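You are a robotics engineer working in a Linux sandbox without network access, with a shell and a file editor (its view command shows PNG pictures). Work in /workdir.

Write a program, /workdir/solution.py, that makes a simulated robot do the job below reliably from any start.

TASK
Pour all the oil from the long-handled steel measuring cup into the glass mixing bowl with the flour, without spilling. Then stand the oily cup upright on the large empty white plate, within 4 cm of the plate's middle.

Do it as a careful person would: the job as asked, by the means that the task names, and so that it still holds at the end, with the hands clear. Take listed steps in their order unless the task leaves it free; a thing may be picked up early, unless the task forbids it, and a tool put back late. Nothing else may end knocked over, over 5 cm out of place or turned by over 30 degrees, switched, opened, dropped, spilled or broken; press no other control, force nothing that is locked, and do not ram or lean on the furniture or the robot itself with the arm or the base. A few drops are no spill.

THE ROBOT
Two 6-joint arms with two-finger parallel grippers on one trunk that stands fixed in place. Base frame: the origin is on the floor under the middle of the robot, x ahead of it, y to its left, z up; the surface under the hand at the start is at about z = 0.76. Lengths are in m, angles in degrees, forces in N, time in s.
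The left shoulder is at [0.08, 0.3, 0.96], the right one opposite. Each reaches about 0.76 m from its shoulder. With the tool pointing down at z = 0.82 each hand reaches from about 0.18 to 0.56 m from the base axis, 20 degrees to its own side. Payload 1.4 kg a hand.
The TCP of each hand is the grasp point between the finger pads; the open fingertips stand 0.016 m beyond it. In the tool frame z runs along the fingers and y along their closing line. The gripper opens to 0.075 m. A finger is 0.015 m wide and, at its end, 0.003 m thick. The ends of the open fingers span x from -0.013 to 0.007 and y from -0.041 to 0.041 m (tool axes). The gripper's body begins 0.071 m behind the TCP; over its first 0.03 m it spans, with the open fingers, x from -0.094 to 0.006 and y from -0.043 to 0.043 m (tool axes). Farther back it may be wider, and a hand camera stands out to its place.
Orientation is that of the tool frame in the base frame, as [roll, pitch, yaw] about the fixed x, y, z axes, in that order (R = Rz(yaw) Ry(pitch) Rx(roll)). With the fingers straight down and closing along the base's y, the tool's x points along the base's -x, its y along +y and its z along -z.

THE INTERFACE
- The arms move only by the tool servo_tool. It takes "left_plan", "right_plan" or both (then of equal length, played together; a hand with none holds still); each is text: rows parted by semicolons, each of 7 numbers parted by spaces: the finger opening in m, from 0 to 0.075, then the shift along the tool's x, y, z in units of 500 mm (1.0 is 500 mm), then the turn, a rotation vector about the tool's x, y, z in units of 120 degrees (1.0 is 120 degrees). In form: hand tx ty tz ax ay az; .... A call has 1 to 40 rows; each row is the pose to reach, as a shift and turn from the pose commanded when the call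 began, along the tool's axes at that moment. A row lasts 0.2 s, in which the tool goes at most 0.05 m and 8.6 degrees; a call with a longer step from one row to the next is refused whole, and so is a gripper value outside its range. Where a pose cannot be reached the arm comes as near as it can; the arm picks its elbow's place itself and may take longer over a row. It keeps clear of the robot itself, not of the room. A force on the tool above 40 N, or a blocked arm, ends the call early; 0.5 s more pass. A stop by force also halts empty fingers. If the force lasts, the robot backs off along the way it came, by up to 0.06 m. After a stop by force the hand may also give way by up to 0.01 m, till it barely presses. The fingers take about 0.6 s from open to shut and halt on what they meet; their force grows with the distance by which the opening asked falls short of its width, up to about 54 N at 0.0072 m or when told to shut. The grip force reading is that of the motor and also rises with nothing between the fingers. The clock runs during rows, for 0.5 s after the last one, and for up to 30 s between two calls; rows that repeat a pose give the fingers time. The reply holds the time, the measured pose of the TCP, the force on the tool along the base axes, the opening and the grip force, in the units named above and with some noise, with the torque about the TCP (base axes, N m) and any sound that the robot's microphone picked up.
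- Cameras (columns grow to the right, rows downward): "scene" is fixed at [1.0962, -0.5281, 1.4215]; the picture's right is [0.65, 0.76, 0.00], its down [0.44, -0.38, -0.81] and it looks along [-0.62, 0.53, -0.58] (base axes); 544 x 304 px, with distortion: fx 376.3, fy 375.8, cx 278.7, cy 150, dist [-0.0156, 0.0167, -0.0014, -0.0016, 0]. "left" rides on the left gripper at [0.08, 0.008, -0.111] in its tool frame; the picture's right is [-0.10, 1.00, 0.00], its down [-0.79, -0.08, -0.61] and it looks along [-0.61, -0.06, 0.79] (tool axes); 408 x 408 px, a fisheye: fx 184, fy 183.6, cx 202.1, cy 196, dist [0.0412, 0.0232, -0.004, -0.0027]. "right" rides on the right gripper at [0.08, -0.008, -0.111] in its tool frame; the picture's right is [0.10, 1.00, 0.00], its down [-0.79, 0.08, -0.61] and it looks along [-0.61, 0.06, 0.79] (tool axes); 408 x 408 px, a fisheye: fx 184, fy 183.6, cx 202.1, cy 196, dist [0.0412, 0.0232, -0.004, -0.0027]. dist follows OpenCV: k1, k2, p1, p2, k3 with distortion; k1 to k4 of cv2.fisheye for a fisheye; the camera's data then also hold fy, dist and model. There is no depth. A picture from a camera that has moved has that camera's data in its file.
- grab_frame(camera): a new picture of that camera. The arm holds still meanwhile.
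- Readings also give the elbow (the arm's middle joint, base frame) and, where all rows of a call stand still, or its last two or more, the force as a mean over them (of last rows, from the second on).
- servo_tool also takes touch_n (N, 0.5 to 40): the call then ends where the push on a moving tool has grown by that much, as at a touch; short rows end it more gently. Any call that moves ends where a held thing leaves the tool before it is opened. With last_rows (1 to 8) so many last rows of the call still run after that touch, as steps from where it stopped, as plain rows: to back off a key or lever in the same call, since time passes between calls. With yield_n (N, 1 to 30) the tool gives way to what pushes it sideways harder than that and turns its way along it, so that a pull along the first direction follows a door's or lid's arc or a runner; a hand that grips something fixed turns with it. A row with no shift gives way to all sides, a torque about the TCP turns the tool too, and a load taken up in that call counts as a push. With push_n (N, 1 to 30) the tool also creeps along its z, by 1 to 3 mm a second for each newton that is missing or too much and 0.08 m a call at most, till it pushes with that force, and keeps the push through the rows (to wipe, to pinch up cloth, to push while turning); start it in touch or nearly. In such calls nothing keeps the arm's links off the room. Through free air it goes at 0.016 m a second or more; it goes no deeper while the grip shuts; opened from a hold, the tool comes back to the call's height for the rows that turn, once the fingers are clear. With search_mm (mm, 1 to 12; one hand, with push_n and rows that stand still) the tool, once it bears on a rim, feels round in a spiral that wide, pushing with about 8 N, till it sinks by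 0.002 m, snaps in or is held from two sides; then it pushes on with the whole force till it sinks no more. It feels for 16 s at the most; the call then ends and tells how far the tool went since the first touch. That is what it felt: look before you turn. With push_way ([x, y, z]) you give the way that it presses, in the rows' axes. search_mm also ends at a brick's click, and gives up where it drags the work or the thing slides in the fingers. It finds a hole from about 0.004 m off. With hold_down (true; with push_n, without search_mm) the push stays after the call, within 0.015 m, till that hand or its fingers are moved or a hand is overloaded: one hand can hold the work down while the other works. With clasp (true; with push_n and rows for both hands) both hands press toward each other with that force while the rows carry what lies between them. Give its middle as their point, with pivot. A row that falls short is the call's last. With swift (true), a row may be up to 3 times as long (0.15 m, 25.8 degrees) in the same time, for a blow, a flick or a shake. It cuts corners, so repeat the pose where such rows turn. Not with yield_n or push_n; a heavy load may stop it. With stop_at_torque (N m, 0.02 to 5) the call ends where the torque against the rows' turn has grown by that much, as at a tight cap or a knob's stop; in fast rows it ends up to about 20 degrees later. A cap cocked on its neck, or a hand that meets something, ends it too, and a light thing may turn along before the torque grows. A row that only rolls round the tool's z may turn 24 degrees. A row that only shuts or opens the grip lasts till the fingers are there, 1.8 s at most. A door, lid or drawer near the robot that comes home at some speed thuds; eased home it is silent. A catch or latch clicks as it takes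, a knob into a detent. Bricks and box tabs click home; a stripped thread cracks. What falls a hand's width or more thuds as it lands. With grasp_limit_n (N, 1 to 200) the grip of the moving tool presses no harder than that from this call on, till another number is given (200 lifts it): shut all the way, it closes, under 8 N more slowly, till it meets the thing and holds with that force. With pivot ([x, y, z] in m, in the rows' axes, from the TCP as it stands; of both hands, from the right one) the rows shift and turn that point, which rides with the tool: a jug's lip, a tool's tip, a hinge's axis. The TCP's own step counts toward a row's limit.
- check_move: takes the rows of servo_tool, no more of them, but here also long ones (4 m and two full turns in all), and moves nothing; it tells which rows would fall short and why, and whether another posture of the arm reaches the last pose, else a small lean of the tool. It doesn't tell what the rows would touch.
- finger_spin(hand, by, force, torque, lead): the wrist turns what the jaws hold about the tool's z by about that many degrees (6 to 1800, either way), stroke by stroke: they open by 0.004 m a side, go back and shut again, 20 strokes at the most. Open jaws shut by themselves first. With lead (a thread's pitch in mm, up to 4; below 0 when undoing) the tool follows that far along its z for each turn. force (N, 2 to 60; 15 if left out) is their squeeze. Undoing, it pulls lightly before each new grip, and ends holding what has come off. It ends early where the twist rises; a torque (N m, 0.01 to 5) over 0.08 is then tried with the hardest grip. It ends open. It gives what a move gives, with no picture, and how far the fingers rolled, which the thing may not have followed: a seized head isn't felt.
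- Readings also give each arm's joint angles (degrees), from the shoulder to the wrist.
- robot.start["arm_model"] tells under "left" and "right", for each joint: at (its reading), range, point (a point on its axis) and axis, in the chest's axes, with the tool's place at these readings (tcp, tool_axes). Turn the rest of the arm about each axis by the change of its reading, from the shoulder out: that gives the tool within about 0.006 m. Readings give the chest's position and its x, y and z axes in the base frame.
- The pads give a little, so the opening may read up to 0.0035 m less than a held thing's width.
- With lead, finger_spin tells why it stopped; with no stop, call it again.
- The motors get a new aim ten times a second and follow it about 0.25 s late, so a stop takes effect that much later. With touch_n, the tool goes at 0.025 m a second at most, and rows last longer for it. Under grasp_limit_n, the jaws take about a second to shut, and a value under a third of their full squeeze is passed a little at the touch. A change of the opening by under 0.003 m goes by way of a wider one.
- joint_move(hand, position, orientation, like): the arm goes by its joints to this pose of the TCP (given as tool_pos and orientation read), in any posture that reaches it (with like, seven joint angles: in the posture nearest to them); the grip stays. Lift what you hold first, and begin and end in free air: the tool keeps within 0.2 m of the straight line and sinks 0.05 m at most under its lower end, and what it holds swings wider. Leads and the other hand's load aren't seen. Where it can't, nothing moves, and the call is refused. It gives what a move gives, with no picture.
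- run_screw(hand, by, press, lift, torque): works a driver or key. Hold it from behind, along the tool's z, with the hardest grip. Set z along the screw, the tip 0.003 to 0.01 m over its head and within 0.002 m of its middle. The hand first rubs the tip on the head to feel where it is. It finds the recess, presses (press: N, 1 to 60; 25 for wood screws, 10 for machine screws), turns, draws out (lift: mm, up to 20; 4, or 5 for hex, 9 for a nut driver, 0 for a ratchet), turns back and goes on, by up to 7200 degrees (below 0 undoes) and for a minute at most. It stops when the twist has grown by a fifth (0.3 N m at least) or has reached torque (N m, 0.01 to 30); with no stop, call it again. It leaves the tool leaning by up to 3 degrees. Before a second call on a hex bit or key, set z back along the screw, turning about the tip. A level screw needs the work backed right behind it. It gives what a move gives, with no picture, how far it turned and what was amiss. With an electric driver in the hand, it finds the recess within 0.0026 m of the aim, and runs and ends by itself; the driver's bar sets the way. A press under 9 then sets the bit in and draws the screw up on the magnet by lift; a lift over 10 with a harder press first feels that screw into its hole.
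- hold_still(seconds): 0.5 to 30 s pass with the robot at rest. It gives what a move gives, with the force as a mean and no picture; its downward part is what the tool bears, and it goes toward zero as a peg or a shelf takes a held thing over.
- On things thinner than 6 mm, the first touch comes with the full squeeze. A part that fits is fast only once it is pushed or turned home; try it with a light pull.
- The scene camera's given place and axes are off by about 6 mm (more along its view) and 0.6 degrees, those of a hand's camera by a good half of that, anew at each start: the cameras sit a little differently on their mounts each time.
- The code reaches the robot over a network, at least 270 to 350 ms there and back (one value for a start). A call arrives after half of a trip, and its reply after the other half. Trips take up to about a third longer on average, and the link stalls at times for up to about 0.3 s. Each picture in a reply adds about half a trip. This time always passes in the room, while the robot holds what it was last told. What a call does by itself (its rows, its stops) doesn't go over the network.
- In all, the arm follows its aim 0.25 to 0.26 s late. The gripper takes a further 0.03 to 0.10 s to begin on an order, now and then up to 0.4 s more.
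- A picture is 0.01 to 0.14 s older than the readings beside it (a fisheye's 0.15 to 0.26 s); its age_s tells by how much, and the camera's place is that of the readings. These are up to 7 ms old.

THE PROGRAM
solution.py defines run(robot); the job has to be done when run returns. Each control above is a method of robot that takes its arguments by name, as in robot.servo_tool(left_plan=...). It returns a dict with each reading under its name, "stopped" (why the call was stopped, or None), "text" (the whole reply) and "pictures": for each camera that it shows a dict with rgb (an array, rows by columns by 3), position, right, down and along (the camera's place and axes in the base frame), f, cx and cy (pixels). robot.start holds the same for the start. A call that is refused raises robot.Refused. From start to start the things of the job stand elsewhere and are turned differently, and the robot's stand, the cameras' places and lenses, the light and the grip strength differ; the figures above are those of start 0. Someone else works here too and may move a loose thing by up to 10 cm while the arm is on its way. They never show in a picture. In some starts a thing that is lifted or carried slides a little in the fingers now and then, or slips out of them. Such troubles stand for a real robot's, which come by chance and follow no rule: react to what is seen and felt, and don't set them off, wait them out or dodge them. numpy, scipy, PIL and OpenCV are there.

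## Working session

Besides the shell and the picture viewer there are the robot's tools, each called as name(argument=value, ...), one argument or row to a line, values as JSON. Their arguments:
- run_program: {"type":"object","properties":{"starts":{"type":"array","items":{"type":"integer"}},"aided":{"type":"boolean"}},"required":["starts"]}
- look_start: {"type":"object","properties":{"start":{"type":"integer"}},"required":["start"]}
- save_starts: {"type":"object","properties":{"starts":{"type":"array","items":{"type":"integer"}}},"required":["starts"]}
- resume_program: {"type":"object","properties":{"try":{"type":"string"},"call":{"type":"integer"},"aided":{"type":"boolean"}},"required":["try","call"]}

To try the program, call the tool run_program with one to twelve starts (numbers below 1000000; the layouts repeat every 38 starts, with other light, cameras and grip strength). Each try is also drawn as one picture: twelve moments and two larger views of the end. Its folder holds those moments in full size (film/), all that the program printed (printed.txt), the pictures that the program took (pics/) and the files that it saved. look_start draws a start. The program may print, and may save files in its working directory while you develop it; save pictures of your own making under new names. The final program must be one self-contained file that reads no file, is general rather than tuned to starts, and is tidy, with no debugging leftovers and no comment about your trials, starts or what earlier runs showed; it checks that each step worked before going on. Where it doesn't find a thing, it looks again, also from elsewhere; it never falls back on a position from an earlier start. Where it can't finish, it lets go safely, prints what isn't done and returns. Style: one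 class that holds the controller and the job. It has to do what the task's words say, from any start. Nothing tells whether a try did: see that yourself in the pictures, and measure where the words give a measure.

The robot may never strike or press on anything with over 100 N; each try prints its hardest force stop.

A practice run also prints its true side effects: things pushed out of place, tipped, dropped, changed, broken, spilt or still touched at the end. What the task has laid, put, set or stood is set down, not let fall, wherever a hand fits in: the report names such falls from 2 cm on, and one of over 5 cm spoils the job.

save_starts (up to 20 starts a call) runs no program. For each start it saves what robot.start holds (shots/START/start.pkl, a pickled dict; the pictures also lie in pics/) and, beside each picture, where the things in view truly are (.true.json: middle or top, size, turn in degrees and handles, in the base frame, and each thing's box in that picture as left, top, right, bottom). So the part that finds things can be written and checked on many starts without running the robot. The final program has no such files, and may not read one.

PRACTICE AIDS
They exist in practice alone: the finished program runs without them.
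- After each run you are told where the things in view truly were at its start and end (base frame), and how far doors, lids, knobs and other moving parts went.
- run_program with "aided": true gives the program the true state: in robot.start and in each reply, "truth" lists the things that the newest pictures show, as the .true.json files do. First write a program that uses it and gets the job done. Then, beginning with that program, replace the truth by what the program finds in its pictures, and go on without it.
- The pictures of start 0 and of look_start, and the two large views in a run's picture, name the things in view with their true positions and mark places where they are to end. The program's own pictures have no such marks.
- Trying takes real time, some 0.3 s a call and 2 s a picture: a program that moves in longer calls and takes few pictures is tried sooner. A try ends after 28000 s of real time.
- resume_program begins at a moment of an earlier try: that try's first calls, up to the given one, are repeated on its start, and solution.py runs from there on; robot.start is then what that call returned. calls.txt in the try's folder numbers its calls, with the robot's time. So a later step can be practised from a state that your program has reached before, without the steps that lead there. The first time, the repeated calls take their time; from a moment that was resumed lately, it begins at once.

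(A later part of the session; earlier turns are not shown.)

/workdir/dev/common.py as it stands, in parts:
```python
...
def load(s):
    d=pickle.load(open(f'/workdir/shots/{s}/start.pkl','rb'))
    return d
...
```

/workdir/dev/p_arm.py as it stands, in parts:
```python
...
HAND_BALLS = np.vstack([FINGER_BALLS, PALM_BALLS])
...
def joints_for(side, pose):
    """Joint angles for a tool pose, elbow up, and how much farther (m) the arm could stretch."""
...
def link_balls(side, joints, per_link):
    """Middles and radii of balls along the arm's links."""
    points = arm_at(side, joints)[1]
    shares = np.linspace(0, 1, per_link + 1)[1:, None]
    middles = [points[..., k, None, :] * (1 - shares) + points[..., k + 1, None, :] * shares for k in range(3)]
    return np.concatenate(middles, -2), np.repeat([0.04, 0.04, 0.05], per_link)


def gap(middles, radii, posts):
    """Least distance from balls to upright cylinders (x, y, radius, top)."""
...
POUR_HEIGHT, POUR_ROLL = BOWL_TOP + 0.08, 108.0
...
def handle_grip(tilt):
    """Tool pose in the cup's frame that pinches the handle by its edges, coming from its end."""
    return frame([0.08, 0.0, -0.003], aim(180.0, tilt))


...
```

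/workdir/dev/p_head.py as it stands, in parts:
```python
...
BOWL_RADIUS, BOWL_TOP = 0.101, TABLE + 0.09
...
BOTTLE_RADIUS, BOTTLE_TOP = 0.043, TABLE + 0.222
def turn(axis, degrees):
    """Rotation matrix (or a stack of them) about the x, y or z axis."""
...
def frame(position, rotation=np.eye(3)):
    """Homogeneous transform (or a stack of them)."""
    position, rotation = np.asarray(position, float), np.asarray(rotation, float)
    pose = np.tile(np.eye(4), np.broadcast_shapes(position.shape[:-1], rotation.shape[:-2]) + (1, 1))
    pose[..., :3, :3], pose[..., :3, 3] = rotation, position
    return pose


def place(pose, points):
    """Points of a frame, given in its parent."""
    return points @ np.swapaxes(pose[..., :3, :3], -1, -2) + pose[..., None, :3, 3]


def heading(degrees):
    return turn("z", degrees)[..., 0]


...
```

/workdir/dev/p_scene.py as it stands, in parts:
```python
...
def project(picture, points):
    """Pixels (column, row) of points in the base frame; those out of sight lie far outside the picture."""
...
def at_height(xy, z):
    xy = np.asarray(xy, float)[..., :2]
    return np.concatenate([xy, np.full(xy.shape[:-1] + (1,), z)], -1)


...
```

```bash
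cd /workdir/dev; cat > t_pour.py <<'E'
exec(open('p_head.py').read()+open('p_scene.py').read()+open('p_arm.py').read())
np.set_printoptions(precision=0,suppress=True,linewidth=200)
bowl=np.array([.596,-.289]);bot=(.431,-.293,BOTTLE_RADIUS,BOTTLE_TOP)
for tilt,yaw,pitch,along in [(58,112,8,.03),(46,112,0,.015),(46,112,20,.015),(46,125,20,.015),(46,100,20,.015)]:
    print('tilt',tilt,'yaw',yaw,'pitch',pitch)
    for r in (0,30,55,80,108):
        grip=handle_grip(tilt)
        cup=frame(at_height(bowl,POUR_HEIGHT)+along*heading(yaw)-.012*heading(yaw+90),turn('z',yaw)@turn('y',pitch*(1-r/108))@turn('x',-r)); T=cup@grip
        q,sp=joints_for('left',T)
        H=place(T,HAND_BALLS[:,:3])
        print('  ',r,q,'spare %.0f'%(sp*1e3),'bottle %.0f'%(1e3*gap(H,HAND_BALLS[:,3],[bot])),'bowl %.0f'%(1e3*gap(H,HAND_BALLS[:,3],[(*bowl,BOWL_RADIUS,BOWL_TOP)])),'lowest %.0f'%(1e3*(H[:,2]-HAND_BALLS[:,3]).min()))
E
python3 t_pour.py
```

```text
tilt 58 yaw 112 pitch 8
   0 [-38.  67. -52.  12. -27.  13.] spare 12 bottle 92 bowl 56 lowest 869
   30 [-44.  58. -31.  -5.  -7.  35.] spare 40 bottle 65 bowl 49 lowest 879
   55 [-48.  58. -22. -22.   6.  56.] spare 58 bottle 43 bowl 45 lowest 890
   80 [-50.  63. -18. -41.  14.  80.] spare 65 bottle 36 bowl 40 lowest 877
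   108 [-50.  74. -23. -61.  12. 107.] spare 55 bottle 37 bowl 28 lowest 850
tilt 46 yaw 112 pitch 0
   0 [-41.  73. -76.  50. -19.  20.] spare -71 bottle 77 bowl 65 lowest 915
   30 [-47.  75. -76.  38.   4.  36.] spare -26 bottle 42 bowl 54 lowest 904
   55 [-51.  70. -56.  10.  20.  54.] spare 8 bottle 12 bowl 49 lowest 899
   80 [-53.  71. -38. -25.  29.  79.] spare 28 bottle 5 bowl 37 lowest 882
   108 [-53.  86. -47. -53.  27. 110.] spare 17 bottle 6 bowl 10 lowest 848
tilt 46 yaw 112 pitch 20
   0 [-39.  81. -76.  22. -26.  13.] spare -2 bottle 82 bowl 40 lowest 853
   30 [-46.  66. -45.   3.   0.  32.] spare 19 bottle 45 bowl 37 lowest 872
   55 [-51.  66. -38. -12.  18.  52.] spare 28 bottle 16 bowl 37 lowest 885
   80 [-53.  73. -37. -32.  29.  77.] spare 30 bottle 5 bowl 28 lowest 874
   108 [-53.  86. -47. -53.  27. 110.] spare 17 bottle 6 bowl 10 lowest 848
tilt 46 yaw 125 pitch 20
   0 [-44.  66. -45.   4. -10.   5.] spare 19 bottle 54 bowl 40 lowest 853
   30 [-51.  67. -48.   6.  17.  24.] spare 15 bottle 13 bowl 37 lowest 872
   55 [-55.  74. -54.  -0.  35.  46.] spare 10 bottle -17 bowl 37 lowest 885
   80 [-58.  84. -61. -19.  46.  76.] spare 5 bottle -28 bowl 28 lowest 874
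   108 [-57. 101. -76. -42.  44. 115.] spare -8 bottle -27 bowl 10 lowest 848
tilt 46 yaw 100 pitch 20
   0 [-36.  81. -76.  27. -40.  22.] spare -35 bottle 107 bowl 40 lowest 853
   30 [-42.  72. -57.  10. -15.  39.] spare 7 bottle 73 bowl 37 lowest 872
   55 [-46.  65. -36. -14.   2.  56.] spare 31 bottle 46 bowl 37 lowest 885
   80 [-49.  70. -31. -36.  12.  79.] spare 40 bottle 35 bowl 28 lowest 874
   108 [-48.  83. -40. -56.  11. 106.] spare 26 bottle 36 bowl 10 lowest 848
```

```bash
cd /workdir/dev; cat > t_hand.py <<'E'
exec(open('p_head.py').read()+open('p_scene.py').read()+open('p_arm.py').read())
import pickle
log=pickle.load(open('../runs/005_start0/log.pkl','rb'))
out=[]
for (t,o),cam,hw in [([x for x in log if x[0]=='show' and 'right' in x[1].get('pictures',{})][0],'right',75),([x for x in log if x[0]=='turned' and 'scene' in x[1].get('pictures',{})][0],'scene',75)]:
    p=o['pictures'][cam]; P=frame(o['left_tool_pos'],Rotation.from_euler('xyz',o['left_orientation'],degrees=True).as_matrix())
    m=project(p,place(P,np.array([[0,0,-.1]])))[0]; k=5
    im=cv2.resize(cv2.getRectSubPix(p['rgb'],(2*hw,2*hw),tuple(m)),None,fx=k,fy=k,interpolation=cv2.INTER_CUBIC)
    im=(255*(im/255.)**.6).astype(np.uint8)
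    L,r=link_balls('left',joints_for('left',P)[0],2)
    for X,rr in list(zip(place(P,HAND_BALLS[:,:3]),HAND_BALLS[:,3]))+list(zip(L,r))+[(place(P,np.array([[.08,.008,-.111]]))[0],.002)]:
        q=(project(p,X[None])[0]-m+hw)*k; cv2.circle(im,tuple(q.round().astype(int)),int(k*rr*p['f']/np.linalg.norm(X-p['position'])),(255,0,0),1)
    out.append(im)
cv2.imwrite('../out/a.png',np.hstack(out)[:,:,::-1])
E
python3 t_hand.py
```

```text
(no output)
```

View /workdir/out/a.png

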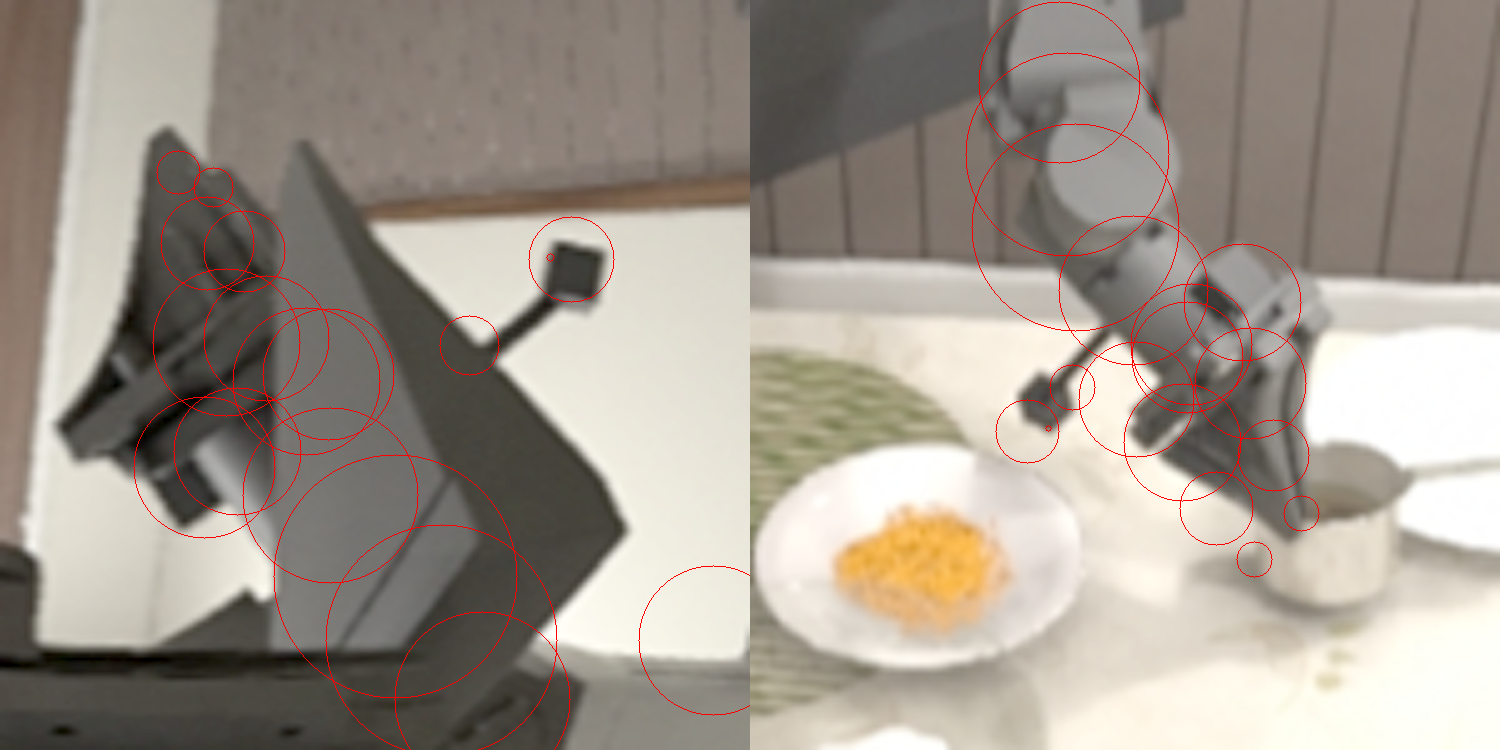

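```bash
cd /workdir; ls; ls dev runs; cat dev/p_head.py; cat dev/p_scene.py
```

```text
dev
out
pics
runs
shots
solution.py
start0
dev:
cam.py
common.py
kin.py
lib.py
p_arm.py
p_head.py
p_scene.py
t_hand.py
t_plan.py
t_pour.py
t_scene.py
t_v.py

runs:
003_start7
004_start7
005_start0
"""Pour the oil from the steel measuring cup into the mixing bowl, then stand the cup on the white plate."""
import itertools

import cv2
import numpy as np
from scipy import ndimage, optimize, signal
from scipy.spatial.transform import Rotation

UP = np.array([0.0, 0.0, 1.0])
TABLE = 0.76

# The things of the job (m). The cup's frame lies in the middle of its mouth, x along the handle.
CUP_RADIUS, CUP_FOOT_RADIUS, CUP_HEIGHT = 0.0375, 0.034, 0.052
HANDLE_END, HANDLE_WIDTH = 0.126, 0.017
RIM = TABLE + CUP_HEIGHT
PLATE_RADIUS, PLATE_TOP, PLATE_FLOOR = 0.099, TABLE + 0.019, TABLE + 0.006
BOWL_RADIUS, BOWL_TOP = 0.101, TABLE + 0.09
FLOUR_RADIUS, FLOUR_LEVEL = 0.06, TABLE + 0.024
DISH_RADIUS, DISH_TOP = 0.084, TABLE + 0.031
BOTTLE_RADIUS, BOTTLE_TOP = 0.043, TABLE + 0.222


def turn(axis, degrees):
    """Rotation matrix (or a stack of them) about the x, y or z axis."""
    angle = np.radians(np.asarray(degrees, float))
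    i, j = {"x": (1, 2), "y": (2, 0), "z": (0, 1)}[axis]
    matrix = np.tile(np.eye(3), angle.shape + (1, 1))
    matrix[..., i, i] = matrix[..., j, j] = np.cos(angle)
    matrix[..., j, i] = np.sin(angle)
    matrix[..., i, j] = -np.sin(angle)
    return matrix


def frame(position, rotation=np.eye(3)):
    """Homogeneous transform (or a stack of them)."""
    position, rotation = np.asarray(position, float), np.asarray(rotation, float)
    pose = np.tile(np.eye(4), np.broadcast_shapes(position.shape[:-1], rotation.shape[:-2]) + (1, 1))
    pose[..., :3, :3], pose[..., :3, 3] = rotation, position
    return pose


def place(pose, points):
    """Points of a frame, given in its parent."""
    return points @ np.swapaxes(pose[..., :3, :3], -1, -2) + pose[..., None, :3, 3]


def heading(degrees):
    return turn("z", degrees)[..., 0]


def bearing(vector):
    return np.degrees(np.arctan2(vector[..., 1], vector[..., 0]))


def wrap(degrees):
    return (degrees + 180.0) % 360.0 - 180.0


# ---------------------------------------------------------------- pictures

CELL = 0.0025
GRID = np.stack(np.meshgrid(np.arange(0.15, 1.05, CELL), np.arange(-0.7, 0.7, CELL), indexing="ij"), -1)


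def project(picture, points):
    """Pixels (column, row) of points in the base frame; those out of sight lie far outside the picture."""
    axes = np.array([picture["right"], picture["down"], picture["along"]], float)
    x, y, z = np.moveaxis((points - np.asarray(picture["position"], float)) @ axes.T, -1, 0)
    dist = picture["dist"]
    angle = np.arctan2(np.hypot(x, y), z)
    if picture["model"] == "fisheye":
        scale = angle * np.polyval([*dist[::-1], 1.0], angle ** 2) / np.maximum(np.hypot(x, y), 1e-9)
        u, v, seen = x * scale, y * scale, angle < 1.08
    else:
        x, y = x / np.maximum(z, 1e-3), y / np.maximum(z, 1e-3)
        r2 = x * x + y * y
        scale = np.polyval([dist[4], dist[1], dist[0], 1.0], r2)
        u = x * scale + 2 * dist[2] * x * y + dist[3] * (r2 + 2 * x * x)
        v = y * scale + 2 * dist[3] * x * y + dist[2] * (r2 + 2 * y * y)
        seen = angle < 1.0
    pixels = np.stack([u * picture["f"] + picture["cx"], v * picture["fy"] + picture["cy"]], -1)
    return np.where(seen[..., None], pixels, -1000.0)


def in_picture(picture, pixels):
    return np.all((pixels >= 0) & (pixels <= np.array(picture["rgb"].shape[1::-1]) - 1), -1)


def sample(image, pixels):
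    """Interpolated values of an image at pixels (column, row)."""
    flat = pixels.reshape(-1, 2).astype(np.float32)
    padded = np.concatenate([flat, np.zeros((-len(flat) % 1024, 2), np.float32)]).reshape(-1, 1024, 2)
    values = cv2.remap(image, padded, None, cv2.INTER_LINEAR, borderMode=cv2.BORDER_REPLICATE)
    return values.reshape(-1, *image.shape[2:])[:len(flat)].reshape(pixels.shape[:-1] + image.shape[2:])


def at_height(xy, z):
    xy = np.asarray(xy, float)[..., :2]
    return np.concatenate([xy, np.full(xy.shape[:-1] + (1,), z)], -1)


def balanced(picture):
    """The picture's colours relative to the tablecloth, which is the commonest bright surface."""
    rgb = picture["rgb"].astype(np.float32)
    pixels = project(picture, at_height(GRID[::4, ::4], TABLE))
    colours = sample(rgb, pixels[in_picture(picture, pixels)])
    light = colours.mean(1)
    low, high = np.percentile(light, [70, 92])
    return rgb / np.maximum(np.median(colours[(light >= low) & (light <= high)], 0), 1.0)


def top_down(picture, z):
    """The picture laid onto the level plane at height z, and where it covers that plane."""
    pixels = project(picture, at_height(GRID, z))
    return sample(balanced(picture), pixels), in_picture(picture, pixels)


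def blueness(colours):
    return (colours[..., 2] - colours[..., :2].mean(-1)) / (colours.mean(-1) + 0.05)


def greenness(colours):
    return (colours[..., 1] - colours[..., ::2].mean(-1)) / (colours.mean(-1) + 0.05)


def disc_mean(image, outer, inner=0.0):
    """Mean of a top-down image over the disc or annulus round each cell."""
    n = int(outer / CELL) + 1
    radius = np.hypot(*np.mgrid[-n:n + 1, -n:n + 1]) * CELL
    kernel = ((radius <= outer) & (radius >= inner)).astype(np.float32)
    return signal.fftconvolve(image.astype(np.float32), kernel / kernel.sum(), "same")


def seen_mean(image, seen, outer, inner=0.0):
    """The same mean, over the cells in sight only."""
    return disc_mean(image * seen, outer, inner) / np.maximum(disc_mean(seen, outer, inner), 0.2)


def ring_response(image, seen, radius, softness):
    """For each cell, the share (-1 to 1) of a circle round it across which the image falls outward."""
    slopes = [ndimage.gaussian_filter(image, 1.0, order=order) for order in ((1, 0), (0, 1))]
    weight = ndimage.binary_erosion(seen, iterations=3) / (np.hypot(*slopes) + softness)
    n = int(radius / CELL) + 3
    offsets = np.mgrid[-n:n + 1, -n:n + 1] * CELL
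    distance = np.hypot(*offsets) + 1e-9
    band = np.exp(-0.5 * ((distance - radius) / (0.7 * CELL)) ** 2)
    return sum(signal.fftconvolve(slope * weight, offset / distance * band / band.sum(), "same")
               for slope, offset in zip(slopes, offsets))


def peak(score, least):
    """Place (x, y) of the highest score, or None if it is under the least."""
    cell = np.unravel_index(np.argmax(score), score.shape)
    if score[cell] < least:
        return None
    near = (np.linalg.norm(GRID - GRID[cell], axis=-1) < 0.015) * np.maximum(score - 0.85 * score[cell], 0)
    return np.tensordot(near, GRID, 2) / near.sum()


def plate_score(picture):
    """A large disc, whiter than the cloth and with no food on it."""
    colours, seen = top_down(picture, PLATE_TOP)
    white = colours[..., 2] + 3 * blueness(colours)
    china = disc_mean((white > 1.0) & (colours[..., 2] > 0.7) & seen, PLATE_RADIUS - 0.008)
    food = disc_mean((blueness(colours) < -0.4) & (colours[..., 0] > 0.6) & seen, 0.06)
    return ring_response(white, seen, PLATE_RADIUS, 0.015) * np.clip(2 * china, 0, 1) - food


def dish_score(picture):
    """A smaller white disc with orange food on it."""
    colours, seen = top_down(picture, DISH_TOP)
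    white = colours[..., 2] + 3 * blueness(colours)
    food = disc_mean((blueness(colours) < -0.4) & (colours[..., 0] > 0.6) & seen, 0.05)
    return ring_response(white, seen, DISH_RADIUS, 0.03) * np.clip(5 * food, 0, 1)


def flour_score(picture):
    """A pale round heap that ends on all sides at about the flour's radius."""
    colours, seen = top_down(picture, FLOUR_LEVEL)
    smooth = ndimage.gaussian_filter(colours, (1.3, 1.3, 0))
    pale = np.clip((smooth[..., 2] - 0.45) / 0.3, 0, 1) * np.clip((blueness(smooth) + 0.05) / 0.06, 0, 1)
    heap = seen_mean(pale, seen, FLOUR_RADIUS - 0.004)
    around = seen_mean(pale, seen, FLOUR_RADIUS + 0.028, FLOUR_RADIUS + 0.004)
    outline = np.max([ring_response(smooth[..., 2], seen, FLOUR_RADIUS + more, 0.03) for more in (-0.005, 0, 0.005)], 0)
    outline /= np.maximum(disc_mean(seen, FLOUR_RADIUS + 0.008, FLOUR_RADIUS), 0.6)
    return (heap * (1 + outline) - around) / 1.5 * (disc_mean(seen, FLOUR_RADIUS) > 0.45)


def mouth_score(picture, rim):
    """The cup's mouth: a dark disc of grey steel and brown oil."""
    colours, seen = top_down(picture, rim)
    light = colours.mean(-1)
    smooth = ndimage.gaussian_filter(colours, (1, 1, 0))
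    inside = (colours.max(-1) < 0.68) & (np.abs(greenness(smooth)) < 0.14) & seen
    return ring_response(-light, seen, CUP_RADIUS - 0.001, 0.03) * disc_mean(inside, CUP_RADIUS - 0.006)


def handle_score(picture, middle, yaws):
    """For each yaw, how clearly a steel strip with two straight edges and a tip runs out from the cup's mouth."""
    step = 0.002
    along, across = np.meshgrid(np.arange(0.046, 0.138, step), np.arange(-10, 11) * step, indexing="ij")
    points = np.stack([along, across, 0 * along], -1).reshape(-1, 3)
    colours = sample(balanced(picture), project(picture, place(frame(middle, turn("z", yaws)), points)))
    colours = colours.reshape(len(yaws), *along.shape, 3)
    shaft, tip = along[:, 0] < HANDLE_END - 0.008, np.abs(along[:, 0] - HANDLE_END) < 0.006
    sides, end = 0, 0
    for channel, softness in ((colours.mean(-1), 0.02), (blueness(colours), 0.012)):
        lengthwise, crosswise = np.gradient(ndimage.gaussian_filter(channel, (0, 1.0, 0.5)), axis=(1, 2))
        size = np.hypot(2 * lengthwise, crosswise) + softness
        sides = sides + (crosswise / size)[:, shaft].mean(1) ** 2
        end = end + (2 * lengthwise / size)[:, tip, 8:13].mean(2) ** 2
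    first, second = np.sqrt(sides[:, 5:8].max(1)), np.sqrt(sides[:, 13:16].max(1))
    steel = np.clip(0.5 + blueness(colours[:, shaft, 8:13]) / 0.06, 0, 1).mean((1, 2))
    mat = np.clip((greenness(colours[:, shaft, 8:13].mean(2)) - 0.04) / 0.08, 0, 1).mean(1)
    return (first + second + np.minimum(first, second) + np.sqrt(end.max(1)) + 1.5 * steel) / 5.5 * (1 - mat)


def cap_score(picture):
    """The bottle's pink cap."""
    colours, seen = top_down(picture, BOTTLE_TOP - 0.012)
    pink = (greenness(colours) < -0.5) & (colours[..., 2] > colours[..., 1]) & (colours[..., 0] > 0.25) & seen
    return disc_mean(pink, 0.042)
```

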